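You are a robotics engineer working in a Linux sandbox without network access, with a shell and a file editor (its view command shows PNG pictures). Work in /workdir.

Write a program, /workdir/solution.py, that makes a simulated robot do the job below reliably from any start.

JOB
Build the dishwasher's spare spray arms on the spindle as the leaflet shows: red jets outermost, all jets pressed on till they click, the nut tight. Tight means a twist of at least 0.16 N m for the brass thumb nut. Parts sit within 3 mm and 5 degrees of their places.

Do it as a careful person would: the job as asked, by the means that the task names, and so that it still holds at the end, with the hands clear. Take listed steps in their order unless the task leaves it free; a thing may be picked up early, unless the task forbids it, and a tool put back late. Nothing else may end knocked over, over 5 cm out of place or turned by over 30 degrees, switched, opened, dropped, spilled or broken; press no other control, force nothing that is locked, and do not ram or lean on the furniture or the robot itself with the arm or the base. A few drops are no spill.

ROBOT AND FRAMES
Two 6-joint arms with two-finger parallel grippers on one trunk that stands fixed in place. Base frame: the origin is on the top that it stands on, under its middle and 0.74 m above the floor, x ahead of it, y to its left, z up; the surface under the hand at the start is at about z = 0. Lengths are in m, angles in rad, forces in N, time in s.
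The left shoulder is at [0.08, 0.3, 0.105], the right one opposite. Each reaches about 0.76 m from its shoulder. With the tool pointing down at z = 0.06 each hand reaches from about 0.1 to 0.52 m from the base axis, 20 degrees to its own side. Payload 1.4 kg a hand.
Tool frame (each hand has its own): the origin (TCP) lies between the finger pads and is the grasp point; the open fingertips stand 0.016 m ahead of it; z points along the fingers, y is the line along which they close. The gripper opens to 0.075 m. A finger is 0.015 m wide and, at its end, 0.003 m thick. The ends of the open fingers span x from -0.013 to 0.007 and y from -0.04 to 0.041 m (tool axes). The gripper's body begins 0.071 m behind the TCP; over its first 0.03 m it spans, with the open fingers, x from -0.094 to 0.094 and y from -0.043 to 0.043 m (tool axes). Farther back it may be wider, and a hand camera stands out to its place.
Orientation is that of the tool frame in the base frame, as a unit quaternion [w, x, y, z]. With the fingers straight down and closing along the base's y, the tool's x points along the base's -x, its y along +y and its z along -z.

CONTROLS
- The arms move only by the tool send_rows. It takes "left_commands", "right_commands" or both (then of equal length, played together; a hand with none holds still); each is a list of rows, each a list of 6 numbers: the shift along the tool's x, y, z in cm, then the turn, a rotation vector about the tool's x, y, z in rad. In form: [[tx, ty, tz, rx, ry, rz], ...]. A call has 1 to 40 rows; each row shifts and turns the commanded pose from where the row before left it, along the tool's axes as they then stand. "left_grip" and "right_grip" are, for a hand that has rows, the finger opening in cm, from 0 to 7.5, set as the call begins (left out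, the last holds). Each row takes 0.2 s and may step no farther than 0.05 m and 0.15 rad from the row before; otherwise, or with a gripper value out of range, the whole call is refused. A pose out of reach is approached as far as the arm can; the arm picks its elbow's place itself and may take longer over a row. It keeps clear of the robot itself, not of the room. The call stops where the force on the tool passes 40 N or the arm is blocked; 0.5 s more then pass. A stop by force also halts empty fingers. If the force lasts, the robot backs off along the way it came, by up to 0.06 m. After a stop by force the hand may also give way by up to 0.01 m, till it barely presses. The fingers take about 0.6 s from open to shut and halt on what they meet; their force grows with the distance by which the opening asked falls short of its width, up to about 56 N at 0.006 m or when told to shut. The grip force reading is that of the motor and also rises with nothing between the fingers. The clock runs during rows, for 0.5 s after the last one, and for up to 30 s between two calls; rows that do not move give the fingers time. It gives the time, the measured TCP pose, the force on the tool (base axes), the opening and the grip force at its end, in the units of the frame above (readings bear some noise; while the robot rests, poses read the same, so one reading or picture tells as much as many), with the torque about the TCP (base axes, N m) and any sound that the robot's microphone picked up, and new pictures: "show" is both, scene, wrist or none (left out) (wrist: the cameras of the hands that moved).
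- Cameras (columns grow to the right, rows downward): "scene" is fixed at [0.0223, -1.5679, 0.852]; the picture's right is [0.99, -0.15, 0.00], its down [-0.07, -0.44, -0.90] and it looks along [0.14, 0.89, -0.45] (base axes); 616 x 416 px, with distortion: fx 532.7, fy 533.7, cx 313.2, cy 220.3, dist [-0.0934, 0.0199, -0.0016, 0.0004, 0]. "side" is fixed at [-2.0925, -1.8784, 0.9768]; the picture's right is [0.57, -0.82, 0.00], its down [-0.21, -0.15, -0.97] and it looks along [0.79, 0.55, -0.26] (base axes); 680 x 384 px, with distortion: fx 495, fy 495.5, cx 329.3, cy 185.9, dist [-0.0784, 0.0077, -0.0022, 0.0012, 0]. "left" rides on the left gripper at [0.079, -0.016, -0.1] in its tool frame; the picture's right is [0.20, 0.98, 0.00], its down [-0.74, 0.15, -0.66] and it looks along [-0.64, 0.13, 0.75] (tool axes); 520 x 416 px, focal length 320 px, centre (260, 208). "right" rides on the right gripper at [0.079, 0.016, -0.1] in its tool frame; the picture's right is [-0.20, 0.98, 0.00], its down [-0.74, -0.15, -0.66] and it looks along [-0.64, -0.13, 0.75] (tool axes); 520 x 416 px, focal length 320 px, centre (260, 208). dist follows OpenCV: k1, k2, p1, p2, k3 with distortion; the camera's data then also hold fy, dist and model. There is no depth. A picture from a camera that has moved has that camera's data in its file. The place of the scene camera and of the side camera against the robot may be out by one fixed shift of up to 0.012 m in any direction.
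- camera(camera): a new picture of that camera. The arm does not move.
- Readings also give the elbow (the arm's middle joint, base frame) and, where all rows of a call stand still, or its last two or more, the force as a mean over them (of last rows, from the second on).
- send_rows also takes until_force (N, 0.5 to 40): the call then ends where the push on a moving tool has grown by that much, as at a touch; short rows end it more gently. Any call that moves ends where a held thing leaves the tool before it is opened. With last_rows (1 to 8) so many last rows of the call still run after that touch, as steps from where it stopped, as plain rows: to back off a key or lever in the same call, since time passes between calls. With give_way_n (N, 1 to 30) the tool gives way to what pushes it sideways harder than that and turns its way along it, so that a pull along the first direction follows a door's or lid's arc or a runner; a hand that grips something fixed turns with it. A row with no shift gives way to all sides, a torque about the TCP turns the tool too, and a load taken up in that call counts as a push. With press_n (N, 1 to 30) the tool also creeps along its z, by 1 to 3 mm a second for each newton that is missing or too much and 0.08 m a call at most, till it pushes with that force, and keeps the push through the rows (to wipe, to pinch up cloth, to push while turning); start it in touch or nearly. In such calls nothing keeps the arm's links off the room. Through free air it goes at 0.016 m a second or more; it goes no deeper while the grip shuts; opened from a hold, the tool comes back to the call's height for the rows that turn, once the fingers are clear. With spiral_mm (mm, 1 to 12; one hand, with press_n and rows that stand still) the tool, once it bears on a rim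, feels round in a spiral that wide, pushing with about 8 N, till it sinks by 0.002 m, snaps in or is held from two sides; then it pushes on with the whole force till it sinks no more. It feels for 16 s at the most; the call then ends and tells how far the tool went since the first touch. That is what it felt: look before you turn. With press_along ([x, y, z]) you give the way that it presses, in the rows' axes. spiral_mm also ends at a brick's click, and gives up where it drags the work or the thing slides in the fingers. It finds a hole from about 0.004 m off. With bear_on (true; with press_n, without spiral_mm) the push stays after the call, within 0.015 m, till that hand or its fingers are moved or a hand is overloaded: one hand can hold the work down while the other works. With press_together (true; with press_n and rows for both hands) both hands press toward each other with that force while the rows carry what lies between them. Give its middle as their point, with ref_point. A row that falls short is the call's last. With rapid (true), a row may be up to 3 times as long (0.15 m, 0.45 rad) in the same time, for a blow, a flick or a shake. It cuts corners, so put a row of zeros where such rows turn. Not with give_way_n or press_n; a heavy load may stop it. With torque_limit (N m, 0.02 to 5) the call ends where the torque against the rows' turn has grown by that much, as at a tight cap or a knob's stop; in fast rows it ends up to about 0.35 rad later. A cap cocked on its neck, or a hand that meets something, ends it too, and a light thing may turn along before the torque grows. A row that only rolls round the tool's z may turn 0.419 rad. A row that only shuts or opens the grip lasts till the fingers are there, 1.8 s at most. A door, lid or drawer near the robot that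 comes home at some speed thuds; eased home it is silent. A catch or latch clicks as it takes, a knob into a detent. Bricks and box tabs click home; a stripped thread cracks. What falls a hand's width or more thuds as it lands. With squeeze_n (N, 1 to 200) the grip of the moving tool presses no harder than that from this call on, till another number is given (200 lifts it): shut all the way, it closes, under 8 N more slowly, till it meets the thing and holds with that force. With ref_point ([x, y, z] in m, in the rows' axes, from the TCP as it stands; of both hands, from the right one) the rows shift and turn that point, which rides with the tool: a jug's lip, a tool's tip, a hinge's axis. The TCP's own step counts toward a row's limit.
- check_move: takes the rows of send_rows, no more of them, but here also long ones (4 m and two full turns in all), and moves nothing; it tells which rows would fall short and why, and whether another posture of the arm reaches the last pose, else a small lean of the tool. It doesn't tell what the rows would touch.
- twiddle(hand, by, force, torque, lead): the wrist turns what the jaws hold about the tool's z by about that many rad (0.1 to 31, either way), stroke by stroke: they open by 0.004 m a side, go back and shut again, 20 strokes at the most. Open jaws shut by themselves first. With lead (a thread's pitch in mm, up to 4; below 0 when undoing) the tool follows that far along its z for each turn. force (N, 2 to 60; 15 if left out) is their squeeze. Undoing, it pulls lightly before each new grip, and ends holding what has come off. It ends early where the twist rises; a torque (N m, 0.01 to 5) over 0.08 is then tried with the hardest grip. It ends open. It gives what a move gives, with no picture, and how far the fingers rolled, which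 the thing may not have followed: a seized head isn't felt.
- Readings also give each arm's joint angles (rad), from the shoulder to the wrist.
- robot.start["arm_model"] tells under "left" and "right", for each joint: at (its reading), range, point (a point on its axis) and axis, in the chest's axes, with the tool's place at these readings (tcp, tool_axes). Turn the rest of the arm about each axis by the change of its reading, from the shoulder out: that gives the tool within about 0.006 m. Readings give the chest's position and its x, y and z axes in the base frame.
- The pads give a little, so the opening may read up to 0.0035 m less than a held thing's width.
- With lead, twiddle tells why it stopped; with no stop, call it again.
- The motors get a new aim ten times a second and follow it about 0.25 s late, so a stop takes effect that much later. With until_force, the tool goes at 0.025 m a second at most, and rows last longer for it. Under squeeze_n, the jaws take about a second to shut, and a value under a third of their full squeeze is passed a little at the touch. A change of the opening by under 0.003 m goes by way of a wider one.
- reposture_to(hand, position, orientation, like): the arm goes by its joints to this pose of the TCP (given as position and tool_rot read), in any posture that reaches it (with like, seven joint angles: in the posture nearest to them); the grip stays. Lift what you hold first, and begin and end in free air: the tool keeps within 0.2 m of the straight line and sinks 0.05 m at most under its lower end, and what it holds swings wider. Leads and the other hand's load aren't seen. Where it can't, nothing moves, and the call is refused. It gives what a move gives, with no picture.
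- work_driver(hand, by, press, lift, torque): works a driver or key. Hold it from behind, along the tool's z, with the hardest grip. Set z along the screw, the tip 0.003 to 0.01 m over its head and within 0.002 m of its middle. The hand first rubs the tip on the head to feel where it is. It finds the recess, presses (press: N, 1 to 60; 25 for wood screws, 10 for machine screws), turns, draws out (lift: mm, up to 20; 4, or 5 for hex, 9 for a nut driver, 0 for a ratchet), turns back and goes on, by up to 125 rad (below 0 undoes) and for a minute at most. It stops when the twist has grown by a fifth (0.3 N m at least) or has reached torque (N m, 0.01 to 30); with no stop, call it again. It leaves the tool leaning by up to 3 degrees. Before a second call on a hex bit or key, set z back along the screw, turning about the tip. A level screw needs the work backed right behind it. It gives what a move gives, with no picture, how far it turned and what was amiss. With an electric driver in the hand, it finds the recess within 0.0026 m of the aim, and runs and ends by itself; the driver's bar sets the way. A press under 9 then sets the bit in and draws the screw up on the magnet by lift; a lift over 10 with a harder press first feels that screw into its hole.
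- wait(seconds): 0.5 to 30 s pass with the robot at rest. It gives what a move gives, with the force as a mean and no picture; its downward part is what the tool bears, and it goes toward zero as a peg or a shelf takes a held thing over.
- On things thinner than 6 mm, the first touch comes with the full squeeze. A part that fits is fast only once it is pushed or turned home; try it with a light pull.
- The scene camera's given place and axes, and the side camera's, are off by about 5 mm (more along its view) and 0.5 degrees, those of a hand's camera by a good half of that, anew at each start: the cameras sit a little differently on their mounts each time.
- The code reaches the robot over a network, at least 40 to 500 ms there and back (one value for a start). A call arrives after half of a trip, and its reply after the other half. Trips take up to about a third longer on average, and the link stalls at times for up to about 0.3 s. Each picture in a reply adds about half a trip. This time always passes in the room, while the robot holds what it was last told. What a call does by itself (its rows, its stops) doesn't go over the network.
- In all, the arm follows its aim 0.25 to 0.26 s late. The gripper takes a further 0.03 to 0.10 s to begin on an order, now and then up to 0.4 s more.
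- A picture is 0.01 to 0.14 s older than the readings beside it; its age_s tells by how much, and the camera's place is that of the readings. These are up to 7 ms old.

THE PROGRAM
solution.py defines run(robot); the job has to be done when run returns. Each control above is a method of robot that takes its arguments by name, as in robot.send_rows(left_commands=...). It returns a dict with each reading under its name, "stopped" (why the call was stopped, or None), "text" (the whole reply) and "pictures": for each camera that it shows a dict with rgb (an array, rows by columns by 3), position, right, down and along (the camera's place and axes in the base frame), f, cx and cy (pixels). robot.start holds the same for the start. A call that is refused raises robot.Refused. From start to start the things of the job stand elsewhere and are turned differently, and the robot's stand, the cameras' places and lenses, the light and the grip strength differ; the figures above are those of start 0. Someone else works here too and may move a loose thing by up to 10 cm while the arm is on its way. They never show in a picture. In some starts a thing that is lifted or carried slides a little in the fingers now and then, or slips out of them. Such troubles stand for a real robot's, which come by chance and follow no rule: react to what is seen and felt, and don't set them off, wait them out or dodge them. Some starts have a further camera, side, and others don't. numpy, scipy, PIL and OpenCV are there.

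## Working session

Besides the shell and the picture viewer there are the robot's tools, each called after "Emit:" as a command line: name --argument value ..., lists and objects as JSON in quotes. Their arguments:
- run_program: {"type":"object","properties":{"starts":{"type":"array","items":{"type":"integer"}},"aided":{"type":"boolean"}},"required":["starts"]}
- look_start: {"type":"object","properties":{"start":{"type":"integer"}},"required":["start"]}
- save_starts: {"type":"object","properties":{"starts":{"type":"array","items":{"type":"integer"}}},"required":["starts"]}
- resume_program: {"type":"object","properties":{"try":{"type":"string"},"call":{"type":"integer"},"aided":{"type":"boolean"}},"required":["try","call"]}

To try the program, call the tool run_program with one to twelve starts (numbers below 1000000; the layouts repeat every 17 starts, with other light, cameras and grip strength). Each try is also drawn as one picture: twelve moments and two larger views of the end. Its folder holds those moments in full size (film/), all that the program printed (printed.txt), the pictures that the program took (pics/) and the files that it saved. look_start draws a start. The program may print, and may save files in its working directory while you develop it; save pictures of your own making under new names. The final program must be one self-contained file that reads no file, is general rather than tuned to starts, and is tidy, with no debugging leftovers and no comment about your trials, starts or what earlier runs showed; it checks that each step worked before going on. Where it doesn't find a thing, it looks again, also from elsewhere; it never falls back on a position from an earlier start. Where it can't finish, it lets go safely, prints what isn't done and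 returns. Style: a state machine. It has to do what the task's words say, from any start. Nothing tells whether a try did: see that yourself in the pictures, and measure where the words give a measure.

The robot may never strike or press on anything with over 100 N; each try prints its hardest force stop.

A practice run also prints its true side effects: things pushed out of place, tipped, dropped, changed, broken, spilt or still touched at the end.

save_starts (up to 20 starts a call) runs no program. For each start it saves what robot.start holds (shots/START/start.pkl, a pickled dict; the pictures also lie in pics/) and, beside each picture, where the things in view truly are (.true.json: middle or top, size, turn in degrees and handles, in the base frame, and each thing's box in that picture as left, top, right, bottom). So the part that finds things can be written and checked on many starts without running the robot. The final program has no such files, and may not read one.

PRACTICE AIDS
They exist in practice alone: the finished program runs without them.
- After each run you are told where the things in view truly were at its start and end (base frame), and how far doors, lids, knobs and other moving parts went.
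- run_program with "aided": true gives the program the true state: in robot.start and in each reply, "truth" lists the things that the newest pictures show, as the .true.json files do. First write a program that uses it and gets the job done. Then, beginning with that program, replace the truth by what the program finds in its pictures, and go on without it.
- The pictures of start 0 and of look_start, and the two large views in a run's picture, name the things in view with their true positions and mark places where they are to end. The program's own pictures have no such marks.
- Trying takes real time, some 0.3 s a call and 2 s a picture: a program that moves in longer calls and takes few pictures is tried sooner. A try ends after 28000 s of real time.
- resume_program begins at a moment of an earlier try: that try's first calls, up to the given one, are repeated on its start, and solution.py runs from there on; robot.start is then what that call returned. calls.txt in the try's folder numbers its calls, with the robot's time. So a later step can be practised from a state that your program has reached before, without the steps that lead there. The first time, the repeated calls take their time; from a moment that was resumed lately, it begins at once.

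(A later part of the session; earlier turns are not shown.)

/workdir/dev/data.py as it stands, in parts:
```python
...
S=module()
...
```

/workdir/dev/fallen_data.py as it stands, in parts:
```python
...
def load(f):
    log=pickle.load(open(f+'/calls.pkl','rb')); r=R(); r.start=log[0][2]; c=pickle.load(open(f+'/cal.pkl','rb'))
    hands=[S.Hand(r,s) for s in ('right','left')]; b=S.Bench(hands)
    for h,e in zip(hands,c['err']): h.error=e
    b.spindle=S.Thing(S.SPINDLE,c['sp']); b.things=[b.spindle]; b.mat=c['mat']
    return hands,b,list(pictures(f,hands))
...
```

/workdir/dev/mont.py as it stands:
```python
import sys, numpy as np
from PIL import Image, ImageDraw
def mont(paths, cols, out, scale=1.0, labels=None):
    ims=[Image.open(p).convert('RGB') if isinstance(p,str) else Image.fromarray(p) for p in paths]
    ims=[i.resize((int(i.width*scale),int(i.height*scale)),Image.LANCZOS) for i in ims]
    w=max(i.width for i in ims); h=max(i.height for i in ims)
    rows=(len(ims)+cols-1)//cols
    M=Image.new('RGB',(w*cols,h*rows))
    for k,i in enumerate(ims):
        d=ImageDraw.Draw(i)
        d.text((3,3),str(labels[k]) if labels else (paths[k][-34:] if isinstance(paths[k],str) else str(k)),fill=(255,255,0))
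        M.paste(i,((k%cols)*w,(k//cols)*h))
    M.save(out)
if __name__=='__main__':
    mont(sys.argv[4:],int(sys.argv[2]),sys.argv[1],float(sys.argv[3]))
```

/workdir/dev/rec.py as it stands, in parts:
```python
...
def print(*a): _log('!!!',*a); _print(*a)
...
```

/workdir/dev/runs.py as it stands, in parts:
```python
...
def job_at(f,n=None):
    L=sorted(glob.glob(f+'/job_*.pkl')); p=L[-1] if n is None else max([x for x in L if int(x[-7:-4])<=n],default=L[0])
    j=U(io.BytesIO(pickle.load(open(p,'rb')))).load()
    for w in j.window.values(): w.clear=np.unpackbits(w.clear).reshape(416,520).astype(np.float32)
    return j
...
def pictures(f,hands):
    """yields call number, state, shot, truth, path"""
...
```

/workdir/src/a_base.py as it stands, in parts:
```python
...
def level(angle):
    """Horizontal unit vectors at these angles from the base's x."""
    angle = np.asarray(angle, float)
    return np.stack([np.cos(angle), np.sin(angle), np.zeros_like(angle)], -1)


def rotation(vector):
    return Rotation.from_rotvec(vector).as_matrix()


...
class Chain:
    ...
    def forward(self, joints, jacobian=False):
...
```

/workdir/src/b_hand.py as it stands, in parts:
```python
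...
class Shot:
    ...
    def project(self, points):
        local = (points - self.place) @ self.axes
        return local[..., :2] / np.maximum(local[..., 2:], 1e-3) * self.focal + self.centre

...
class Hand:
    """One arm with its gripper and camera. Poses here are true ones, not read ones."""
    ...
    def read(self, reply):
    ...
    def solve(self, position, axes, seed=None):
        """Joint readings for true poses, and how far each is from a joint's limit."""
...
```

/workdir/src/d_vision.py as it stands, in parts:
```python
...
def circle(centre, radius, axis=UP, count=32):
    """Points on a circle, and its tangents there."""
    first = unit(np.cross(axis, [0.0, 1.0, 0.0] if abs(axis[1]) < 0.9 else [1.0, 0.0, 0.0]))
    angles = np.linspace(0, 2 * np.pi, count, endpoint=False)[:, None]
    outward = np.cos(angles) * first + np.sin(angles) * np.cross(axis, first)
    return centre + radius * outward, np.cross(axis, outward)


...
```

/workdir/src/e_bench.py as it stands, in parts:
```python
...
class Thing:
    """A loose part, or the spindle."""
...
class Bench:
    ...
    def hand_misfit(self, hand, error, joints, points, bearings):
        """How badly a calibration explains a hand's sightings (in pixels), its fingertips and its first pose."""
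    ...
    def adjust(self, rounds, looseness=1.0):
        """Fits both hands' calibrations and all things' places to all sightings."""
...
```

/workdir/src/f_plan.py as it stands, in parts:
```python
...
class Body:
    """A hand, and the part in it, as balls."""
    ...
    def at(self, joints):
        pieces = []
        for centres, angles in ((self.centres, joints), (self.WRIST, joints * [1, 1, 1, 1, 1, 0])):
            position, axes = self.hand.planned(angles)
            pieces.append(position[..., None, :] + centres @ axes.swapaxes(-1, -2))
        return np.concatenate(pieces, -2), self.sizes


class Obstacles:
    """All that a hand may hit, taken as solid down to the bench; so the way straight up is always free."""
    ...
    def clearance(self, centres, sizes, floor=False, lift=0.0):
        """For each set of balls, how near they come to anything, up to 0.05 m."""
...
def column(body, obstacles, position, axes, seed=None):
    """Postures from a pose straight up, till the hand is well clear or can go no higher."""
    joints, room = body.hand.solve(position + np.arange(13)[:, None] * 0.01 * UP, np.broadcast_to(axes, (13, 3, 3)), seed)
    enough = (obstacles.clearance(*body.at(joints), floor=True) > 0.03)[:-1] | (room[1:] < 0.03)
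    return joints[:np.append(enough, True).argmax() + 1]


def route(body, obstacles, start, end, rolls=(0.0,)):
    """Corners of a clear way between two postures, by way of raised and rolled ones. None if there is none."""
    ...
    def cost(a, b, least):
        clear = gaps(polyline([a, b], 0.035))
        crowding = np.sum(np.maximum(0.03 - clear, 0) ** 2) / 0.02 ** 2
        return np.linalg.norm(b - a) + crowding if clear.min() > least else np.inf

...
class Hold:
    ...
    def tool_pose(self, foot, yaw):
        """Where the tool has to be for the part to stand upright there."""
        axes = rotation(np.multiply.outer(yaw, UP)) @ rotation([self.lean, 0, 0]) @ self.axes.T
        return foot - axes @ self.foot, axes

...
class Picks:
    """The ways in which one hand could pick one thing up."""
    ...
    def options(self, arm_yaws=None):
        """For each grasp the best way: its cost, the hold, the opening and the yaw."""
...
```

```bash
cd /workdir; cat > /tmp/t1.py <<'E'
import sys; sys.path.insert(0,'dev')
from runs import *
j=job_at('runs/035_start41',91); h=j.hands[1]; c=h.chain
def frames(q):
    turn,shift=np.eye(3),np.zeros(3); P=[];A=[]
    for i,(p,cr) in enumerate(zip(c.points,c.crosses)):
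        a=q[i]-c.home[i]; pv=turn@p+shift; turn=turn@(np.eye(3)+np.sin(a)*cr+(1-np.cos(a))*cr@cr); shift=pv-turn@p; P.append(turn@p+shift); A.append(turn@c.axes[i])
    return np.array(P),np.array(A)
q=np.array([2.22,-.646,2.429,1.084,1.454,-.958])
P,A=frames(q+h.error[:6]); o=P[0].copy(); lat=A[1]; rad=np.cross(lat,S.UP)
T=np.array([rad,lat,S.UP]); o[2]=0
print('joints in arm plane (radial, lateral, z)\n',(P-o)@T.T*1e3)
p,R=c.forward(q+h.error[:6]); b=S.Body(h,.048); C=(p+b.centres@R.T-o)@T.T
print('tcp',(p-o)@T.T*1e3, 'err',np.degrees(h.error[:6]))
a,e=(P[1]-o)@T.T,(P[2]-o)@T.T; t=np.clip((C-a)@(e-a)/((e-a)@(e-a)),0,1); d=np.linalg.norm(C-a-t[:,None]*(e-a),axis=1)-b.sizes[:len(C)]
for i in np.argsort(d)[:14]: print(b.centres[i]*1e3,b.sizes[i],C[i]*1e3,'%.1f t %.2f'%(d[i]*1e3,t[i]))
E
python3 /tmp/t1.py; python3 - <<'E'
import cv2,numpy as np
a=cv2.imread('/workdir/runs/035_start41/film/08_213s.png'); print(a.shape)
b=cv2.imread('/workdir/runs/035_start41/pics/085_right.png') 
import glob; print(sorted(glob.glob('/workdir/runs/035_start41/pics/*.png'))[-16:])
E
```

```text
joints in arm plane (radial, lateral, z)
 [[   0.     -0.     64.2 ]
 [  20.     -0.02  105.1 ]
 [-139.23   -0.02  315.64]
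 [ 113.05   -0.08  319.72]
 [ 164.37   -0.03  253.45]
 [ 131.33   -4.53  212.24]]
tcp [127.73  13.56  75.35] err [-0.12 -0.08  0.76  5.37 -0.64  2.05]
[  7.   -45.17 -48.33] 0.0 [ 79.55  -1.81 118.57] 61.1 t 0.00
[  7.   -42.33 -41.67] 0.0 [ 82.92  -0.96 112.22] 63.3 t 0.00
[  7.  -39.5 -35. ] 0.0 [ 86.3   -0.11 105.86] 66.3 t 0.00
[  7.   -36.67 -28.33] 0.0 [89.67  0.73 99.51] 69.9 t 0.00
[  7.   -33.83 -21.67] 0.0 [93.05  1.58 93.16] 74.0 t 0.00
[ -6. -30. -84.] 0.014 [ 93.22   1.55 156.95] 75.7 t 0.00
[  7.   -24.   -48.33] 0.0 [ 96.45  10.87 119.8 ] 78.6 t 0.00
[  7. -31. -15.] 0.0 [96.42  2.43 86.8 ] 78.6 t 0.00
[  7.   -24.   -41.67] 0.0 [ 97.56  10.02 113.28] 78.6 t 0.00
[  7. -24. -35.] 0.0 [ 98.67   9.17 106.77] 79.2 t 0.00
[  7.   -24.   -28.33] 0.0 [ 99.78   8.32 100.25] 80.4 t 0.00
[  88.17  -19.33 -111.77] 0.021 [ 42.64  85.92 165.71] 80.8 t 0.13
[  6.6 -30.2  -8.8] 0.0 [98.32  1.8  80.87] 82.0 t 0.00
[  7.   -24.   -21.67] 0.0 [100.9    7.47  93.73] 82.0 t 0.00
(400, 640, 3)
['/workdir/runs/035_start41/pics/092_left.png', '/workdir/runs/035_start41/pics/094_left.png', '/workdir/runs/035_start41/pics/097_left.png', '/workdir/runs/035_start41/pics/099_left.png', '/workdir/runs/035_start41/pics/104_right.png', '/workdir/runs/035_start41/pics/112_left.png', '/workdir/runs/035_start41/pics/123_left.png', '/workdir/runs/035_start41/pics/130_right.png', '/workdir/runs/035_start41/pics/134_right.png', '/workdir/runs/035_start41/pics/137_right.png', '/workdir/runs/035_start41/pics/141_right.png', '/workdir/runs/035_start41/pics/144_right.png', '/workdir/runs/035_start41/pics/148_right.png', '/workdir/runs/035_start41/pics/151_right.png', '/workdir/runs/035_start41/pics/155_right.png', '/workdir/runs/035_start41/pics/158_right.png'][ WARN:0@0.022] global loadsave.cpp:275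 findDecoder imread_('/workdir/runs/035_start41/pics/085_right.png'): can't open/read file: check file path/integrity
```

```bash
cd /workdir; cat > /tmp/t2.py <<'E'
import sys; sys.path.insert(0,'dev')
from runs import *
f='runs/035_start41'; j=job_at(f,100); out=[]
L=j.hands[1]; o=L.chain.shoulder+L.error[12:15]
for n,st,s,truth,p in pictures(f,j.hands):
    if n in (85,91,100):
        im=cv2.resize(s.rgb[...,::-1],None,fx=1.6,fy=1.6,interpolation=cv2.INTER_CUBIC); im=(255*(im/255.)**.55).astype(np.uint8)
        for r,z,c in ((.035,.02,(0,255,0)),(.035,.064,(0,255,0)),(.055,.105,(0,0,255)),(.035,.14,(255,0,0))):
            pts=S.circle(np.array([o[0],o[1],z]),r,count=60)[0]; pts=pts[(pts-s.place)@s.axes[:,2]>.02]
            for u in s.project(pts): cv2.circle(im,tuple(((u+.5)*1.6).astype(int).tolist()),1,c,-1)
        out.append(im)
out.append(cv2.resize(cv2.imread(f+'/film/08_213s.png')[60:260,150:400],(832,666),interpolation=cv2.INTER_CUBIC))
cv2.imwrite('/tmp/m.png',np.vstack([np.hstack(out[:2]),np.hstack(out[2:])]))
E
python3 /tmp/t2.py
```

```text
(no output)
```

View /tmp/m.png

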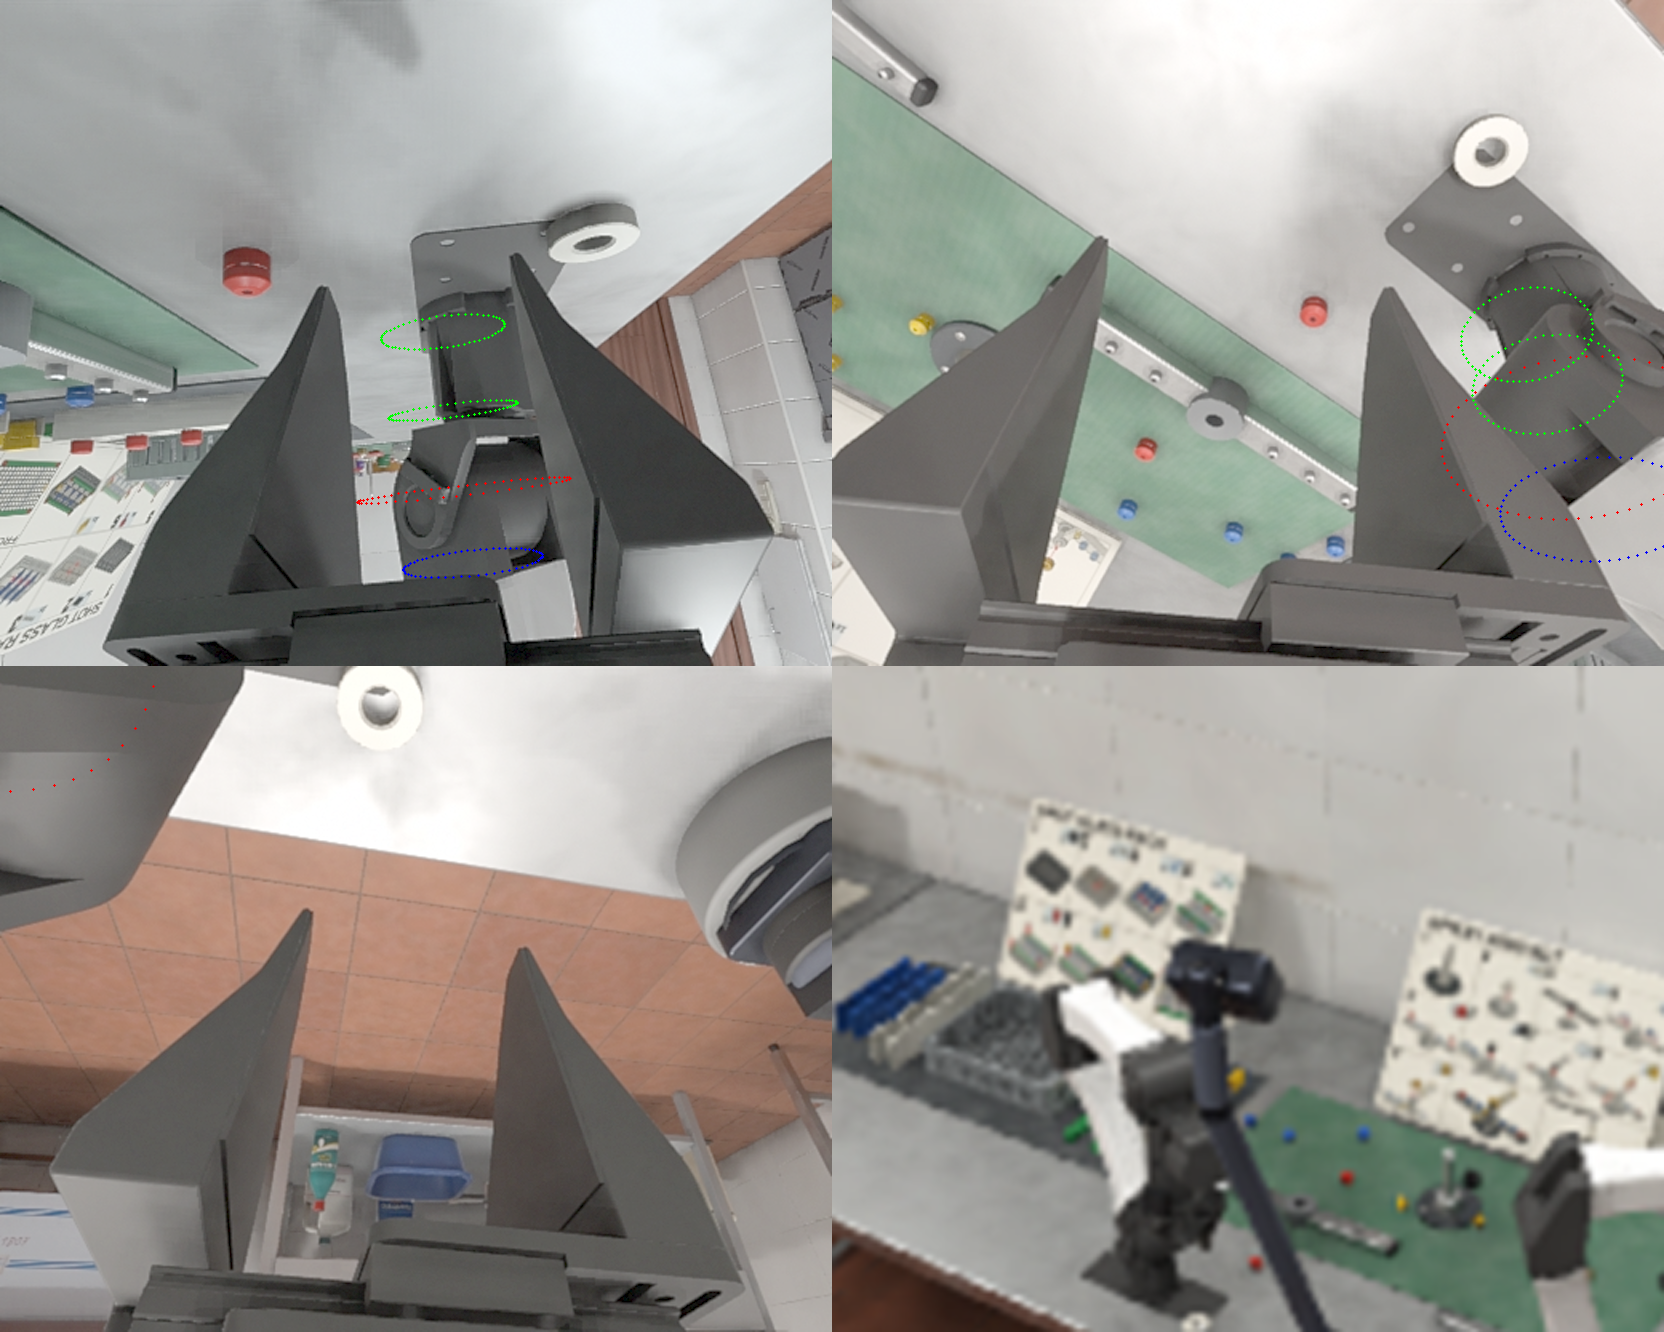

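```bash
cd /workdir; cat > /tmp/t3.py <<'E'
import sys; sys.path.insert(0,'dev')
from runs import *
rows=[]
for f in sorted(glob.glob('runs/03[0-5]_*')):
    try: j=job_at(f); L=pickle.load(open(f+'/calls.pkl','rb'))
    except Exception as e: continue
    for n,(name,kw,d) in enumerate(L):
        if not isinstance(d,dict): continue
        for h in j.hands:
            k=h.side+'_joint angles'
            if k in d and (h.side+'_commands' in kw):
                q=np.array(d[k])[h.chain.used]; b=S.Body(h,d[h.side+'_width']); C,sz=b.at(q); o=h.chain.shoulder+h.error[12:15]
                r=np.linalg.norm((C-o)[:,:2],axis=1)-sz; low=C[:,2]-sz<.16
                if low.any():
                    i=np.where(low,r,9).argmin(); rows.append((r[i],C[i,2],f,n,h.side,q,np.linalg.norm(d[h.side+'_contact_force']),i>=len(b.centres)-12))
rows.sort(key=lambda r:r[0]); seen={}
for r in rows:
    key=(r[2],r[3]//12)
    if key in seen: continue
    seen[key]=1; print('%.0f z %.0f'%(r[0]*1e3,r[1]*1e3),*r[2:5],r[5],'F %.0f'%r[6],r[7])
    if len(seen)>22: break
E
python3 /tmp/t3.py; grep -h -B1 -A1 "isn't where" runs/0[23]*/log.txt | grep -E "true-bel|isn't" | cut -c1-100 | paste - - | head -40
```

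```text
62 z 133 runs/035_start47 538 right [ 0.43 -0.55  2.4   1.26  1.81  0.77] F 3 False
63 z 166 runs/035_start47 540 right [ 0.43 -0.55  2.4   1.27  1.83  0.77] F 4 False
67 z 131 runs/033_start54 153 right [ 0.9  -0.47  2.58  1.    1.58  0.56] F 3 True
68 z 132 runs/035_start20 189 right [ 0.9  -0.47  2.58  1.    1.58  0.55] F 1 True
74 z 166 runs/035_start41 95 left [ 2.23 -0.65  2.42  1.09  1.46 -0.95] F 17 True
74 z 164 runs/035_start41 96 left [ 2.22 -0.65  2.43  1.08  1.45 -0.96] F 22 True
75 z 181 runs/033_start55 402 right [ 0.7  -0.65  2.28  1.09  1.79  0.58] F 7 True
75 z 180 runs/035_start5 656 right [ 0.01 -0.22  2.17  1.07  1.73 -0.02] F 3 True
78 z 146 runs/035_start26 555 right [ 0.01 -0.43  2.37  1.18  1.97  0.72] F 3 True
78 z 178 runs/033_start58 371 left [ 0.68 -0.44  2.39  1.1   1.56  0.53] F 2 True
80 z 171 runs/033_start58 382 left [ 0.71 -0.45  2.41  1.07  1.58  0.55] F 4 True
81 z 118 runs/035_start47 643 right [ 1.36 -0.35  2.5   0.79  1.59  0.52] F 1 True
82 z 120 runs/035_start26 232 left [ 1.19 -0.36  2.4   0.69  1.52 -0.09] F 5 True
82 z 142 runs/035_start47 563 right [ 0.42 -0.57  2.46  1.06  1.62  0.77] F 3 False
83 z 142 runs/033_start32 168 left [ 0.59 -0.53  2.45  1.09  1.3  -0.88] F 6 True
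83 z 161 runs/033_start32 160 left [ 0.58 -0.54  2.38  1.15  1.31 -0.87] F 2 True
84 z 139 runs/035_start26 224 left [ 1.19 -0.38  2.33  0.77  1.52 -0.1 ] F 2 True
86 z 105 runs/035_start26 624 right [ 0.18 -0.51  2.61  1.    1.68  0.78] F 2 False
86 z 119 runs/035_start26 623 right [ 0.17 -0.53  2.56  1.06  1.68  0.78] F 3 False
88 z 126 runs/035_start20 214 right [ 0.78 -0.36  2.37  0.66  1.59  0.06] F 4 True
88 z 177 runs/033_start63 149 left [ 1.11 -0.27  2.28  1.09  1.53 -0.7 ] F 2 True
89 z 141 runs/035_start1 707 right [-0.26 -0.32  2.33  0.81  1.67  0.26] F 5 True
89 z 146 runs/033_start52 489 right [-0.26 -0.31  2.3   0.83  1.66  0.26] F 3 True
!!! the slide ring isn't where it was	    true-believed [88.1 29.6 -1.4] tilt 6 yaw -125.0
!!! the slide ring isn't where it was	    true-believed [ 2.9 -1.5 -0.5] tilt 6 yaw -125.0
!!! the yellow rinse jet isn't where it was	    true-believed [-53.3 310.1  90.5] tilt 0 yaw -164.0
!!! the yellow rinse jet isn't where it was	    true-believed [ -3.9 283.7  90.5] tilt 0 yaw -164.0
!!! the yellow rinse jet isn't where it was	    true-believed [  18.5 -240.4   90.5] tilt 0 yaw 81.0
!!! the yellow rinse jet isn't where it was	    true-believed [-186.9 -161.1    0.5] tilt 0 yaw 164.0
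!!! the yellow rinse jet isn't where it was	    true-believed [ 17.7 161.9  90.5] tilt 0 yaw 136.0
!!! the yellow rinse jet isn't where it was	    true-believed [46.6 62.9 90.5] tilt 0 yaw 151.0
!!! the brass thumb nut isn't where it was	    true-believed [-51.7  56.1   0.5] tilt 0 yaw -87.0
!!! the wide wash arm isn't where it was	    true-believed [ 0.6 -0.7  0.8] tilt 0 yaw 173.0
!!! the wide wash arm isn't where it was	    true-believed [32.1 86.6  0.2] tilt 0 yaw 97.0
!!! the blue wash jet isn't where it was	    true-believed [0.5 0.9 0.4] tilt 0 yaw -49.0
!!! the wide wash arm isn't where it was	    true-believed [-2.4  0.4  0.3] tilt 0 yaw -176.0
!!! the red drive jet isn't where it was	    true-believed [-1.1  1.4  0.4] tilt 0 yaw -47.0
!!! the thin rinse arm isn't where it was	    true-believed [-0.1 -0.8  0.2] tilt 0 yaw -101.0
!!! the blue wash jet isn't where it was	    true-believed [-0.7 -0.3  0.6] tilt 0 yaw 98.0
!!! the yellow rinse jet isn't where it was	    true-believed [ 26.2 -64.5  16.5] tilt 0 yaw -65.0
!!! the yellow rinse jet isn't where it was	    true-believed [ 0.2 15.6 14.4] tilt 0 yaw -166.0
!!! the thin rinse arm isn't where it was	    true-believed [-3.3  2.3  2.1] tilt 2 yaw 62.0
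!!! the wide wash arm isn't where it was	    true-believed [-1.9  0.9  0. ] tilt 0 yaw -83.0
!!! the brass thumb nut isn't where it was	    true-believed [0.2 2.2 0.5] tilt 180 yaw -26.0
!!! the slide ring isn't where it was	    true-believed [ 1.2 -1.4  0.5] tilt 0 yaw -43.0
!!! the brass thumb nut isn't where it was	    true-believed [-25.5  91.7   0.5] tilt 0 yaw 62.0
!!! the slide ring isn't where it was	    true-believed [83.7 11.1  0.5] tilt 0 yaw 112.0
!!! the slide ring isn't where it was	    true-believed [-2.4 -2.3  0.5] tilt 0 yaw 112.0
!!! the red drive jet isn't where it was	    true-believed [-0.7 -0.1  0.4] tilt 0 yaw -115.0
!!! the yellow rinse jet isn't where it was	    true-believed [-0.4 -0.2  0.7] tilt 0 yaw 98.0
!!! the slide ring isn't where it was	    true-believed [ 0.6 -0.2  0.5] tilt 0 yaw -75.0
!!! the spacer bush isn't where it was	    true-believed [-2.3  0.2 -0. ] tilt 0 yaw -87.0
!!! the slide ring isn't where it was	    true-believed [ 0.  -0.3  0.6] tilt 0 yaw 155.0
!!! the yellow rinse jet isn't where it was	    true-believed [32.9 42.6  0.4] tilt 0 yaw -75.0
!!! the spacer bush isn't where it was	    true-believed [-0.9  0.8  0. ] tilt 0 yaw 87.0
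!!! the yellow rinse jet isn't where it was	    true-believed [-1.   1.3  0.4] tilt 0 yaw -75.0
!!! the wide wash arm isn't where it was	    true-believed [-0.5 -0.1 -0.1] tilt 2 yaw -66.0
!!! the blue wash jet isn't where it was	    true-believed [-0.  -0.6  0.6] tilt 0 yaw 98.0
!!! the brass thumb nut isn't where it was	    true-believed [ 0.2 -1.7  0.5] tilt 0 yaw -117.0
!!! the thin rinse arm isn't where it was	    true-believed [-2.   0.6  2.2] tilt 2 yaw 62.0
!!! the wide wash arm isn't where it was	    true-believed [-1.6  1.   0. ] tilt 0 yaw -83.0
!!! the red drive jet isn't where it was	    true-believed [-0.7 -0.1  0.4] tilt 0 yaw -115.0
!!! the blue wash jet isn't where it was	    true-believed [0.7 0.9 0.4] tilt 0 yaw -49.0
```

```bash
cd /workdir; sed -e 's/C,sz=b.at(q); o=h.chain.shoulder+h.error\[12:15\]/C,sz=b.at(q); o=h.chain.shoulder/' -e 's/low=C\[:,2\]-sz<.16/low=C[:,2]-sz<.135/' -e "s/'F %.0f'%r\[6\],r\[7\])/'F %.0f'%r[6],r[7],r[8])/" -e "s/i>=len(b.centres)-12))/i>=len(b.centres)-12,h.error[12:15]*1e3))/" /tmp/t3.py > /tmp/t3b.py; python3 /tmp/t3b.py | head -14; sed -i 's/C,sz=b.at(q); o=h.chain.shoulder/C,sz=b.at(q); o=h.chain.shoulder+h.error[12:15]/' /tmp/t3b.py; echo; python3 /tmp/t3b.py | head -14; grep -h -A1 "isn't where" runs/0[23]*/log.txt | grep -c true-bel
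```

```text
62 z 131 runs/033_start54 153 right [ 0.9  -0.47  2.58  1.    1.58  0.56] F 3 True [10.12 -0.25 -3.  ]
63 z 132 runs/035_start20 189 right [ 0.9  -0.47  2.58  1.    1.58  0.55] F 1 True [ 9.52 -0.53 -2.79]
64 z 115 runs/035_start41 96 left [ 2.22 -0.65  2.43  1.08  1.45 -0.96] F 22 False [25.58  2.98 -2.44]
64 z 117 runs/035_start41 95 left [ 2.23 -0.65  2.42  1.09  1.46 -0.95] F 17 False [25.58  2.98 -2.44]
71 z 146 runs/035_start26 555 right [ 0.01 -0.43  2.37  1.18  1.97  0.72] F 3 True [-11.81   2.71   0.82]
75 z 105 runs/035_start26 624 right [ 0.18 -0.51  2.61  1.    1.68  0.78] F 2 False [-11.81   2.71   0.82]
75 z 119 runs/035_start26 623 right [ 0.17 -0.53  2.56  1.06  1.68  0.78] F 3 False [-11.81   2.71   0.82]
77 z 118 runs/035_start47 643 right [ 1.36 -0.35  2.5   0.79  1.59  0.52] F 1 True [18.44  4.4  -3.38]
77 z 142 runs/033_start32 168 left [ 0.59 -0.53  2.45  1.09  1.3  -0.88] F 6 True [-5.38 -2.78 -0.36]
78 z 133 runs/033_start58 378 left [ 0.7  -0.4   2.54  0.9   1.58  0.55] F 2 True [25.6   1.59 -4.12]
78 z 127 runs/033_start55 396 right [ 0.71 -0.67  2.5   0.89  1.79  0.58] F 0 True [11.34  2.65 -2.24]
79 z 108 runs/033_start32 166 left [ 0.59 -0.5   2.57  0.92  1.3  -0.87] F 4 True [-5.38 -2.78 -0.36]
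80 z 133 runs/035_start47 538 right [ 0.43 -0.55  2.4   1.26  1.81  0.77] F 3 False [18.44  4.4  -3.38]
82 z 120 runs/035_start26 232 left [ 1.19 -0.36  2.4   0.69  1.52 -0.09] F 5 True [-3.64 -0.36 -1.51]

62 z 133 runs/035_start47 538 right [ 0.43 -0.55  2.4   1.26  1.81  0.77] F 3 False [18.44  4.4  -3.38]
65 z 131 runs/035_start47 540 right [ 0.43 -0.55  2.4   1.27  1.83  0.77] F 4 False [18.44  4.4  -3.38]
67 z 131 runs/033_start54 153 right [ 0.9  -0.47  2.58  1.    1.58  0.56] F 3 True [10.12 -0.25 -3.  ]
68 z 132 runs/035_start20 189 right [ 0.9  -0.47  2.58  1.    1.58  0.55] F 1 True [ 9.52 -0.53 -2.79]
75 z 85 runs/033_start55 399 right [ 0.72 -0.64  2.66  0.7   1.8   0.59] F 2 True [11.34  2.65 -2.24]
78 z 146 runs/035_start26 555 right [ 0.01 -0.43  2.37  1.18  1.97  0.72] F 3 True [-11.81   2.71   0.82]
79 z 115 runs/035_start41 96 left [ 2.22 -0.65  2.43  1.08  1.45 -0.96] F 22 False [25.58  2.98 -2.44]
80 z 117 runs/035_start41 95 left [ 2.23 -0.65  2.42  1.09  1.46 -0.95] F 17 False [25.58  2.98 -2.44]
80 z 133 runs/033_start58 378 left [ 0.7  -0.4   2.54  0.9   1.58  0.55] F 2 True [25.6   1.59 -4.12]
81 z 118 runs/035_start47 643 right [ 1.36 -0.35  2.5   0.79  1.59  0.52] F 1 True [18.44  4.4  -3.38]
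82 z 120 runs/035_start26 232 left [ 1.19 -0.36  2.4   0.69  1.52 -0.09] F 5 True [-3.64 -0.36 -1.51]
82 z 142 runs/035_start47 563 right [ 0.42 -0.57  2.46  1.06  1.62  0.77] F 3 False [18.44  4.4  -3.38]
83 z 142 runs/033_start32 168 left [ 0.59 -0.53  2.45  1.09  1.3  -0.88] F 6 True [-5.38 -2.78 -0.36]
84 z 139 runs/035_start26 224 left [ 1.19 -0.38  2.33  0.77  1.52 -0.1 ] F 2 True [-3.64 -0.36 -1.51]
57
```

```bash
cd /workdir; cat > dev/ev_cover.py <<'E'
"""map of where a small part can be picked from (cost; R = no route)"""
import sys; sys.path.insert(0,'dev')
from runs import *
from multiprocessing import Pool
j=job_at(sys.argv[1],81); b=j.bench; b.things=[b.spindle]; kind=getattr(S,sys.argv[2])
XS=np.arange(-.02,.21,.02); YS=np.arange(-.48,.43,.03)
def one(p):
    t=S.Thing(kind,np.array([*p,kind.height])); opts=[]
    if S.Obstacles(b,b.hands[0]).clearance(t.top[None]*[1,1,0]+[0,0,.02],kind.radius)<-.025: return '  . '
    for h in b.hands: opts+=[(o[0],h,*o[1:]) for o in S.Picks(b,h,t).options()]
    opts=[o for o in sorted(opts,key=lambda o:o[0]) if o[0]<np.inf]
    if not opts: return '  X '
    for i,(c,h,hold,op,yaw) in enumerate(opts[:4]):
        ob=S.Obstacles(b,h); body=S.Body(h,op); e=S.column(body,ob,*hold.tool_pose(t.foot+S.HOVER*S.UP,yaw))[-1]
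        if S.route(body,ob,S.PARK,e) or S.route(body,ob,S.PARK,e,rolls=(-1.6,-.8,0.,.8,1.6)): return '%2.0f%s%s'%(c,h.side[0] if hold.tilt>=0 else h.side[0].upper(),'!' if i else ' ')
    return '  R '
if __name__=='__main__':
    print(b.spindle.top,[h.error[12:15]*1e3 for h in b.hands])
    R=np.array(Pool(2).map(one,[(x,y) for x in XS for y in YS],4)).reshape(len(XS),-1)
    print('     '+''.join('%3.0f '%(100*y) for y in YS))
    for x,r in zip(XS,R): print('%4.0f '%(100*x)+''.join(r))
E
time python3 dev/ev_cover.py runs/035_start41 RING
```

```text
[0.39 0.04 0.01] [array([-12.31,  -0.11,   3.57]), array([25.49,  3.04, -2.01])]
     -48 -45 -42 -39 -36 -33 -30 -27 -24 -21 -18 -15 -12  -9  -6  -3   0   3   6   9  12  15  18  21  24  27  30  33  36  39  42 
  -2  0r  0r  1r  1r  6r   X   X   X   X  1r  1r  0r  0r  0r  2r   .   .   .  2l  0l  0l  0l  0r  1r  2l  2l  2l  2l  2l  1l  1l 
   0  0r  0r  1r  2r   X   X   X   X   X  5r  1r  0r  0r  1l  3r   .   .   .  3l  1l  0l  0r  1r  1l  2l  3l  4l   X  2l  1l  1l 
   2  0r  0r  2r   X   X   .   .   .   X   X   R  1l  0l  1l  4r   .   .   .  3l  1r  0r  0r  1r  2l   X   X   .   .   X  2l  1l 
   4  0r  1r   X   X   X   .   .   .   X   X   X  1r  0r  0l  2r   X   .   X  2l  0r  0l  0r  2l 10l   X   .   .   .   X  3l  1l 
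   6  1r  1r   X   X   X   .   .   .   X   X  3l  1r  0r  0l  1l  2r  3l  2l  1r  0r  0l  1l   R   X   .   .   .   .   .   X  5l 
   8  3r  1r  8r   X   X   X   .   X   X   X  2r  0r  0r  0r  0l  1l  1l  1r  0r  0l  0l  1l   X   X   .   .   .   .   .   X   X 
  10  2r  1r  1r  3r   X   X   X   X  8r  2r  1r  0l  0r  0r  0l  0l  0r  0r  0l  0l  0l  0l  2r   X   .   .   .   .   .   X   X 
  12  1r  0r  1r  1r  4r   X   X   X  2r  1r  1r  0r  0r  0r  0r  0l  0l  0l  0l  0l  0l  0l  1l   X   .   .   .   .   .   X 11l 
  14  2r  0r  1r  1r  2r  2r  2r  2r  2r  1r  1r  0r  0r  0r  0r  0l  0l  0l  0l  0l  0l  0l  1l  1l  3l   .   .   .   X  3l  1l 
  16  2r  0r  0r  1r  1r  1r  2r  1r  1r  1r  0l  0r  0r  0r  0r  0l  0l  0l  0l  0l  0l  0l  0l  1l  1l  6l   X  6l  3l  1l  1l 
  18  2r  0r  0r  1r  1r  1r  1r  1r  1l  0l  0r  0r  0r  0r  0r  0l  0l  0l  0l  0l  0l  0l  0l  0l  1l  1l  1l  1l  1l  1l  0l 
  20  2r  0r  0r  0r  0r  1r  1r  1r  0r  0r  0r  0r  0r  0r  0r  0l  0l  0l  0l  0l  0l  0l  0l  0l  0l  1l  1l  1l  1l  0l  1l 
real	1m58.676s
user	3m47.457s
sys	0m0.245s
```

```bash
cd /workdir; cat > /tmp/t4.py <<'E'
import sys; sys.path.insert(0,'dev')
from data import *
rng=np.random.default_rng(0); P=[];K=[]
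for n in range(17):
    for k,p,*_ in truth(n):
        if k!='spindle': P.append(p[:2]); K.append(k)
P=np.array(P); B=np.array([[.06,.3],[.06,-.3]])
r0=np.linalg.norm(P[:,None]-B,axis=2).min(1); print('start r',np.sort(r0)[:12]*1e3, 'x',np.sort(P[:,0])[:8]*1e3,np.sort(P[:,0])[-8:]*1e3,'r far',np.sort(r0)[-8:]*1e3)
Q=P[:,None]+rng.uniform(.05,.1,(len(P),400,1))*S.level(rng.uniform(0,7,(len(P),400)))[...,:2]
r=np.linalg.norm(Q[:,:,None]-B,axis=3).min(2); ok=r>.055
for lim in (.1,.115,.13): print(lim,((r<lim)&ok).sum()/ok.sum())
print('pole',(np.linalg.norm(Q,axis=2)<.075).mean(),'x<0.03',(Q[...,0]<.03).mean())
E
python3 /tmp/t4.py; python3 - <<'E'
import glob,pickle,numpy as np
# true jumps of loose parts (moved by someone else)
N={'slide ring','wide wash arm','spacer bush','thin rinse arm','brass thumb nut','wash jet','drive jet','rinse jet'}
import re
for f in sorted(glob.glob('/workdir/runs/03[0-5]_*')):
    try: t=open(f+'/log.txt').read()
    except: continue
    for m in re.finditer(r"plan ([a-z ]+?) (?:left|right) cost[^\n]*? at \[(.*?)\][^\n]*\n[^\n]*FETCH\n(?:      [^\n]*\n)*!!! the [a-z ]+ isn't where it was\n\s+true-believed \[(.*?)\]",t):
        a,d=np.array(m[2].split(),float),np.array(m[3].split(),float); print(f[-12:],m[1],a[:2],d,'%.0f'%np.hypot(*d[:2]))
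E
```

```text
start r [107.54 114.79 116.47 132.02 136.52 142.21 145.01 146.01 152.62 154.03 162.86 165.02] x [ 71.  95.  97. 101. 113. 114. 117. 127.] [512. 512. 514. 527. 540. 547. 550. 627.] r far [503.2  516.64 526.69 527.55 529.6  540.28 556.59 582.62]
0.1 0.010073934431058352
0.115 0.016259683643111728
0.13 0.02445825601146818
pole 0.0026176470588235292 x<0.03 0.00303921568627451
/033_start51 blue wash jet [406.8  92.6] [-68.8 -39.6   0.5] 79
/033_start55 thin rinse arm [235.1 193.7] [-0.1  3.3  0. ] 3
/033_start58 yellow rinse jet [362.1  92.4] [-4.   4.6  0.5] 6
/033_start59 red drive jet [382.4  -8.7] [ 36.6 -57.3   0.5] 68
s/035_start1 blue wash jet [ 403.1 -119.9] [ 17.8 -70.1   0.6] 72
/035_start20 spacer bush [ 368.7 -240.2] [-0.7  0.2  0.1] 1
/035_start41 slide ring [ 94.8 150.5] [-70.8  57.6   0.6] 91
/035_start47 red drive jet [313.8  50.9] [-87.7 -20.    0.5] 90
```

```bash
cd /workdir; cat > /tmp/t4.py <<'E'
import sys; sys.path.insert(0,'dev')
from data import *
B=np.array([[.06,.3],[.06,-.3]])
for n in range(17):
    for k,p,y,_ in truth(n):
        r=np.linalg.norm(p[:2]-B,axis=1).min()
        if k!='spindle' and r<.16: print(n,k,p*1e3,'%.0f'%(r*1e3),'%.0f'%np.degrees(y))
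E
python3 /tmp/t4.py; ls -d runs/03[0-5]_* | sed 's/.*start//' | awk '{print $1%17}' | sort -n | uniq -c | tr '\n' ' '
```

```text
0 thin [ 170. -227.   23.] 132 -94
3 yellow [ 114. -207.   15.] 108 6
6 blue [ 157. -196.   15.] 142 -81
6 yellow [ 202. -334.   15.] 146 -85
7 ring [ 95. 150.   9.] 154 155
7 red [159. 206.  15.] 137 126
9 yellow [ 169. -264.   15.] 115 -123
13 bush [ 187. -230.   19.] 145 -31
15 wide [177. 202.  29.] 153 -77
16 wide [161. 242.  26.] 116 97
      2 0       2 1       1 2       2 3       2 4       2 5       3 6       2 7       2 8       1 9       1 10       1 12       1 13       1 14       1 15       3 16 
```

```bash
cd /workdir; cat > /tmp/t2.py <<'E'
import sys; sys.path.insert(0,'dev')
from runs import *
f='runs/035_start41'; j=job_at(f,100); out=[]
L=j.hands[1]; c=L.chain; calls=pickle.load(open(f+'/calls.pkl','rb'))
def frames(q):
    turn,shift=np.eye(3),np.zeros(3); P=[];A=[]
    for i,(p,cr) in enumerate(zip(c.points,c.crosses)):
        a=q[i]-c.home[i]; pv=turn@p+shift; turn=turn@(np.eye(3)+np.sin(a)*cr+(1-np.cos(a))*cr@cr); shift=pv-turn@p; P.append(turn@p+shift); A.append(turn@c.axes[i])
    return np.array(P),np.array(A)
for n,st,s,truth,p in pictures(f,j.hands):
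    if n in (85,91,100):
        q=np.array([d['left_joint angles'] for _,_,d in calls[:n+1] if isinstance(d,dict) and 'left_joint angles' in d][-1])[c.used]; P,A=frames(q+L.error[:6])
        im=cv2.resize(s.rgb[...,::-1],None,fx=3,fy=3,interpolation=cv2.INTER_CUBIC); im=(255*(im/255.)**.5).astype(np.uint8)
        for sh,col in ((0,(0,255,0)),(L.error[12:15],(0,0,255))):
            pts=np.vstack([S.circle(P[1]+sh+d*A[1],r,A[1],count=60)[0] for d,r in((-.04,.015),(.04,.015),(0,.035))]); pts=pts[(pts-s.place)@s.axes[:,2]>.02]
            for u in s.project(pts): cv2.circle(im,tuple(((u+.5)*3).astype(int).tolist()),1,col,-1)
        out.append({85:im[500:1200,600:1200],91:im[350:1050,960:1560],100:im[:700,:600]}[n])
cv2.imwrite('/tmp/m.png',np.hstack(out))
E
python3 /tmp/t2.py
```

```text
(no output)
```

View /tmp/m.png

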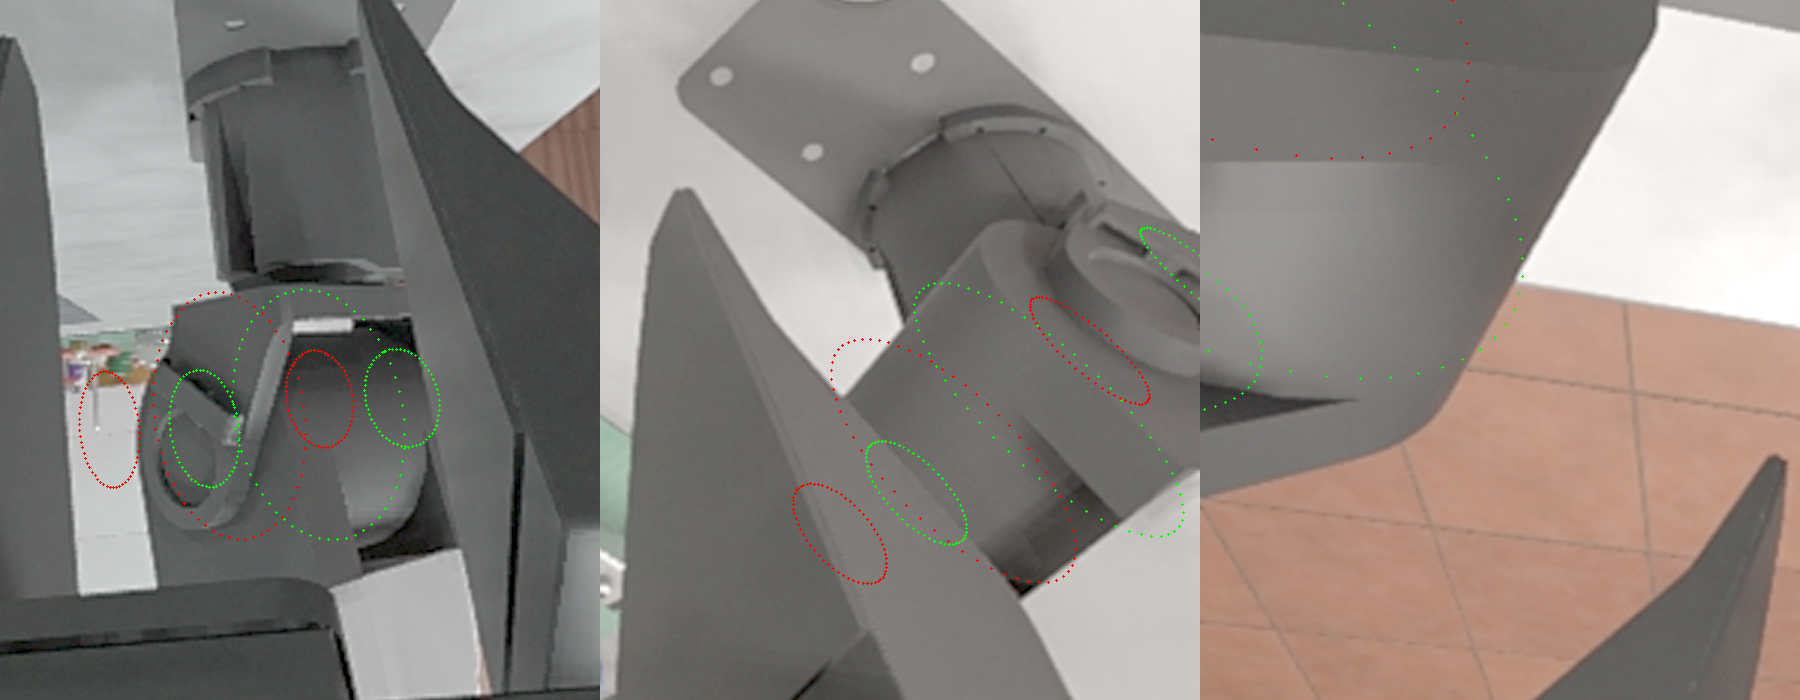

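```bash
cd /workdir; cat > /tmp/t5.py <<'E'
import sys; sys.path.insert(0,'dev')
from runs import *
from multiprocessing import Pool
poseA=S.Hand.pose
def poseB(s,joints,error=None):
    error=s.error if error is None else error
    p,R=s.chain.forward(joints); q=joints.copy(); T=S.rotation(error[15:18]); b=s.chain.shoulder
    p=(p-b)@T.T+b+error[12:15]; R=T@R
    for _ in range(4):
        a,A,J=s.chain.forward(q,True); m=np.concatenate([p-a,.5*np.cross(A,R,axis=-2).sum(-1)],-1); q=q+np.linalg.solve(J,m[...,None])[...,0]
    return s.chain.forward(q+error[:6])
def one(f):
    out=[]
    for name,fn in (('A',poseA),('B',poseB)):
        S.Hand.pose=fn; j=job_at(f); b=j.bench; b.adjust(6); row=''
        for h in b.hands:
            own=[(t,s) for t in b.things for s in t.sightings if s.hand is h]
            m,pr,_=b.hand_misfit(h,h.error,np.array([s.joints for t,s in own]),np.array([t.top+s.lift*S.UP for t,s in own]),np.array([s.bearing for t,s in own]))
            e=np.linalg.norm(m,axis=1); row+=' | n %d med %.2f p90 %.2f cost %.0f prior %.0f shift %s tilt %s'%(len(e),np.median(e),np.percentile(e,90),np.log1p(.6*e**2).sum()/.3,(pr**2).sum(),(h.error[12:15]*1e3).round(),np.degrees(h.error[15:18]).round(1))
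        out.append(f[-11:]+name+row)
    return out
if __name__=='__main__':
    for o in Pool(2).imap(one,sys.argv[1:]): print('\n'.join(o))
E
python3 /tmp/t5.py runs/033_start{58,55,52,32,59,63} runs/035_start{47,41}
```

```text
033_start58A | n 94 med 1.07 p90 2.49 cost 218 prior 30 shift [-11.   2.   2.] tilt [ 0.4 -1.3 -0. ] | n 224 med 0.89 p90 2.48 cost 475 prior 33 shift [26.  2. -4.] tilt [-0.2 -1.   0.1]
033_start58B | n 94 med 1.14 p90 2.72 cost 234 prior 26 shift [-10.  -0.   2.] tilt [ 0.3 -1.3  0.2] | n 224 med 0.83 p90 2.33 cost 430 prior 40 shift [24.  0. -4.] tilt [-0.5 -1.4  0.2]
033_start55A | n 134 med 0.58 p90 1.28 cost 153 prior 37 shift [11.  3. -2.] tilt [ 0.1 -2.2 -0. ] | n 194 med 0.54 p90 1.45 cost 220 prior 15 shift [ 9. -1. -2.] tilt [ 0.1 -0.7  0.1]
033_start55B | n 134 med 0.61 p90 1.41 cost 161 prior 40 shift [ 9.  3. -2.] tilt [ 0.1 -2.2 -0.1] | n 194 med 0.53 p90 1.46 cost 218 prior 15 shift [ 8. -0. -2.] tilt [ 0.1 -0.8  0.1]
033_start52A | n 229 med 0.61 p90 2.04 cost 346 prior 33 shift [13.  0. -2.] tilt [-0.  -1.6 -0.1] | n 37 med 0.50 p90 0.96 cost 31 prior 7 shift [ 9.  2. -3.] tilt [ 0.  -1.1  0. ]
033_start52B | n 229 med 0.58 p90 2.09 cost 338 prior 37 shift [14. -1. -2.] tilt [ 0.  -1.7 -0.1] | n 37 med 0.47 p90 1.06 cost 31 prior 8 shift [ 9.  0. -3.] tilt [-0.1 -1.2  0. ]
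033_start32A | n 57 med 0.55 p90 1.73 cost 79 prior 9 shift [ 6. -3. -2.] tilt [-0.2 -0.7 -0.1] | n 184 med 0.50 p90 1.25 cost 167 prior 28 shift [-5. -3. -0.] tilt [-0.1 -1.2 -0.1]
033_start32B | n 57 med 0.53 p90 1.74 cost 79 prior 9 shift [ 5. -2. -2.] tilt [-0.2 -0.7 -0.1] | n 184 med 0.50 p90 1.25 cost 161 prior 28 shift [-6. -2. -0.] tilt [-0.1 -1.3 -0.1]
033_start59A | n 246 med 0.70 p90 1.77 cost 352 prior 43 shift [-9. -3. -0.] tilt [ 0.1 -1.   0.1] | n 37 med 0.57 p90 2.75 cost 69 prior 8 shift [ 2.  3. -4.] tilt [ 0.2 -1.   0. ]
033_start59B | n 246 med 0.65 p90 1.73 cost 340 prior 41 shift [-9. -3.  0.] tilt [ 0.2 -1.2  0.1] | n 37 med 0.56 p90 2.68 cost 68 prior 9 shift [ 2.  4. -4.] tilt [ 0.2 -1.  -0. ]
033_start63A | n 42 med 0.88 p90 1.40 cost 60 prior 13 shift [11.  1. -3.] tilt [-0.3 -0.9  0.2] | n 219 med 0.59 p90 1.74 cost 282 prior 36 shift [11. -2. -3.] tilt [-0.3 -1.2 -0.2]
033_start63B | n 42 med 0.81 p90 1.44 cost 56 prior 13 shift [12.  1. -3.] tilt [-0.2 -1.1  0.2] | n 219 med 0.58 p90 1.76 cost 277 prior 36 shift [12. -2. -3.] tilt [-0.3 -1.3 -0.1]
035_start47A | n 142 med 0.92 p90 2.77 cost 308 prior 43 shift [18.  4. -3.] tilt [-0.2 -0.7  0.2] | n 168 med 0.54 p90 1.59 cost 215 prior 10 shift [ 8. -1. -2.] tilt [-0.1 -0.8  0. ]
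035_start47B | n 142 med 0.85 p90 2.48 cost 296 prior 41 shift [18.  6. -3.] tilt [ 0.2 -1.1  0.2] | n 168 med 0.54 p90 1.61 cost 215 prior 11 shift [ 8.  0. -2.] tilt [-0.1 -0.8 -0. ]
035_start41A | n 45 med 0.53 p90 1.41 cost 42 prior 9 shift [-12.  -0.   3.] tilt [-0.1  0.2 -0. ] | n 92 med 0.66 p90 1.39 cost 117 prior 12 shift [26.  3. -2.] tilt [-0.1 -0.4  0.1]
035_start41B | n 45 med 0.51 p90 1.28 cost 43 prior 10 shift [-12.  -2.   3.] tilt [-0.1  0.1  0.1] | n 92 med 0.58 p90 1.29 cost 91 prior 13 shift [24.  1. -3.] tilt [-0.2 -1.3  0.2]
```

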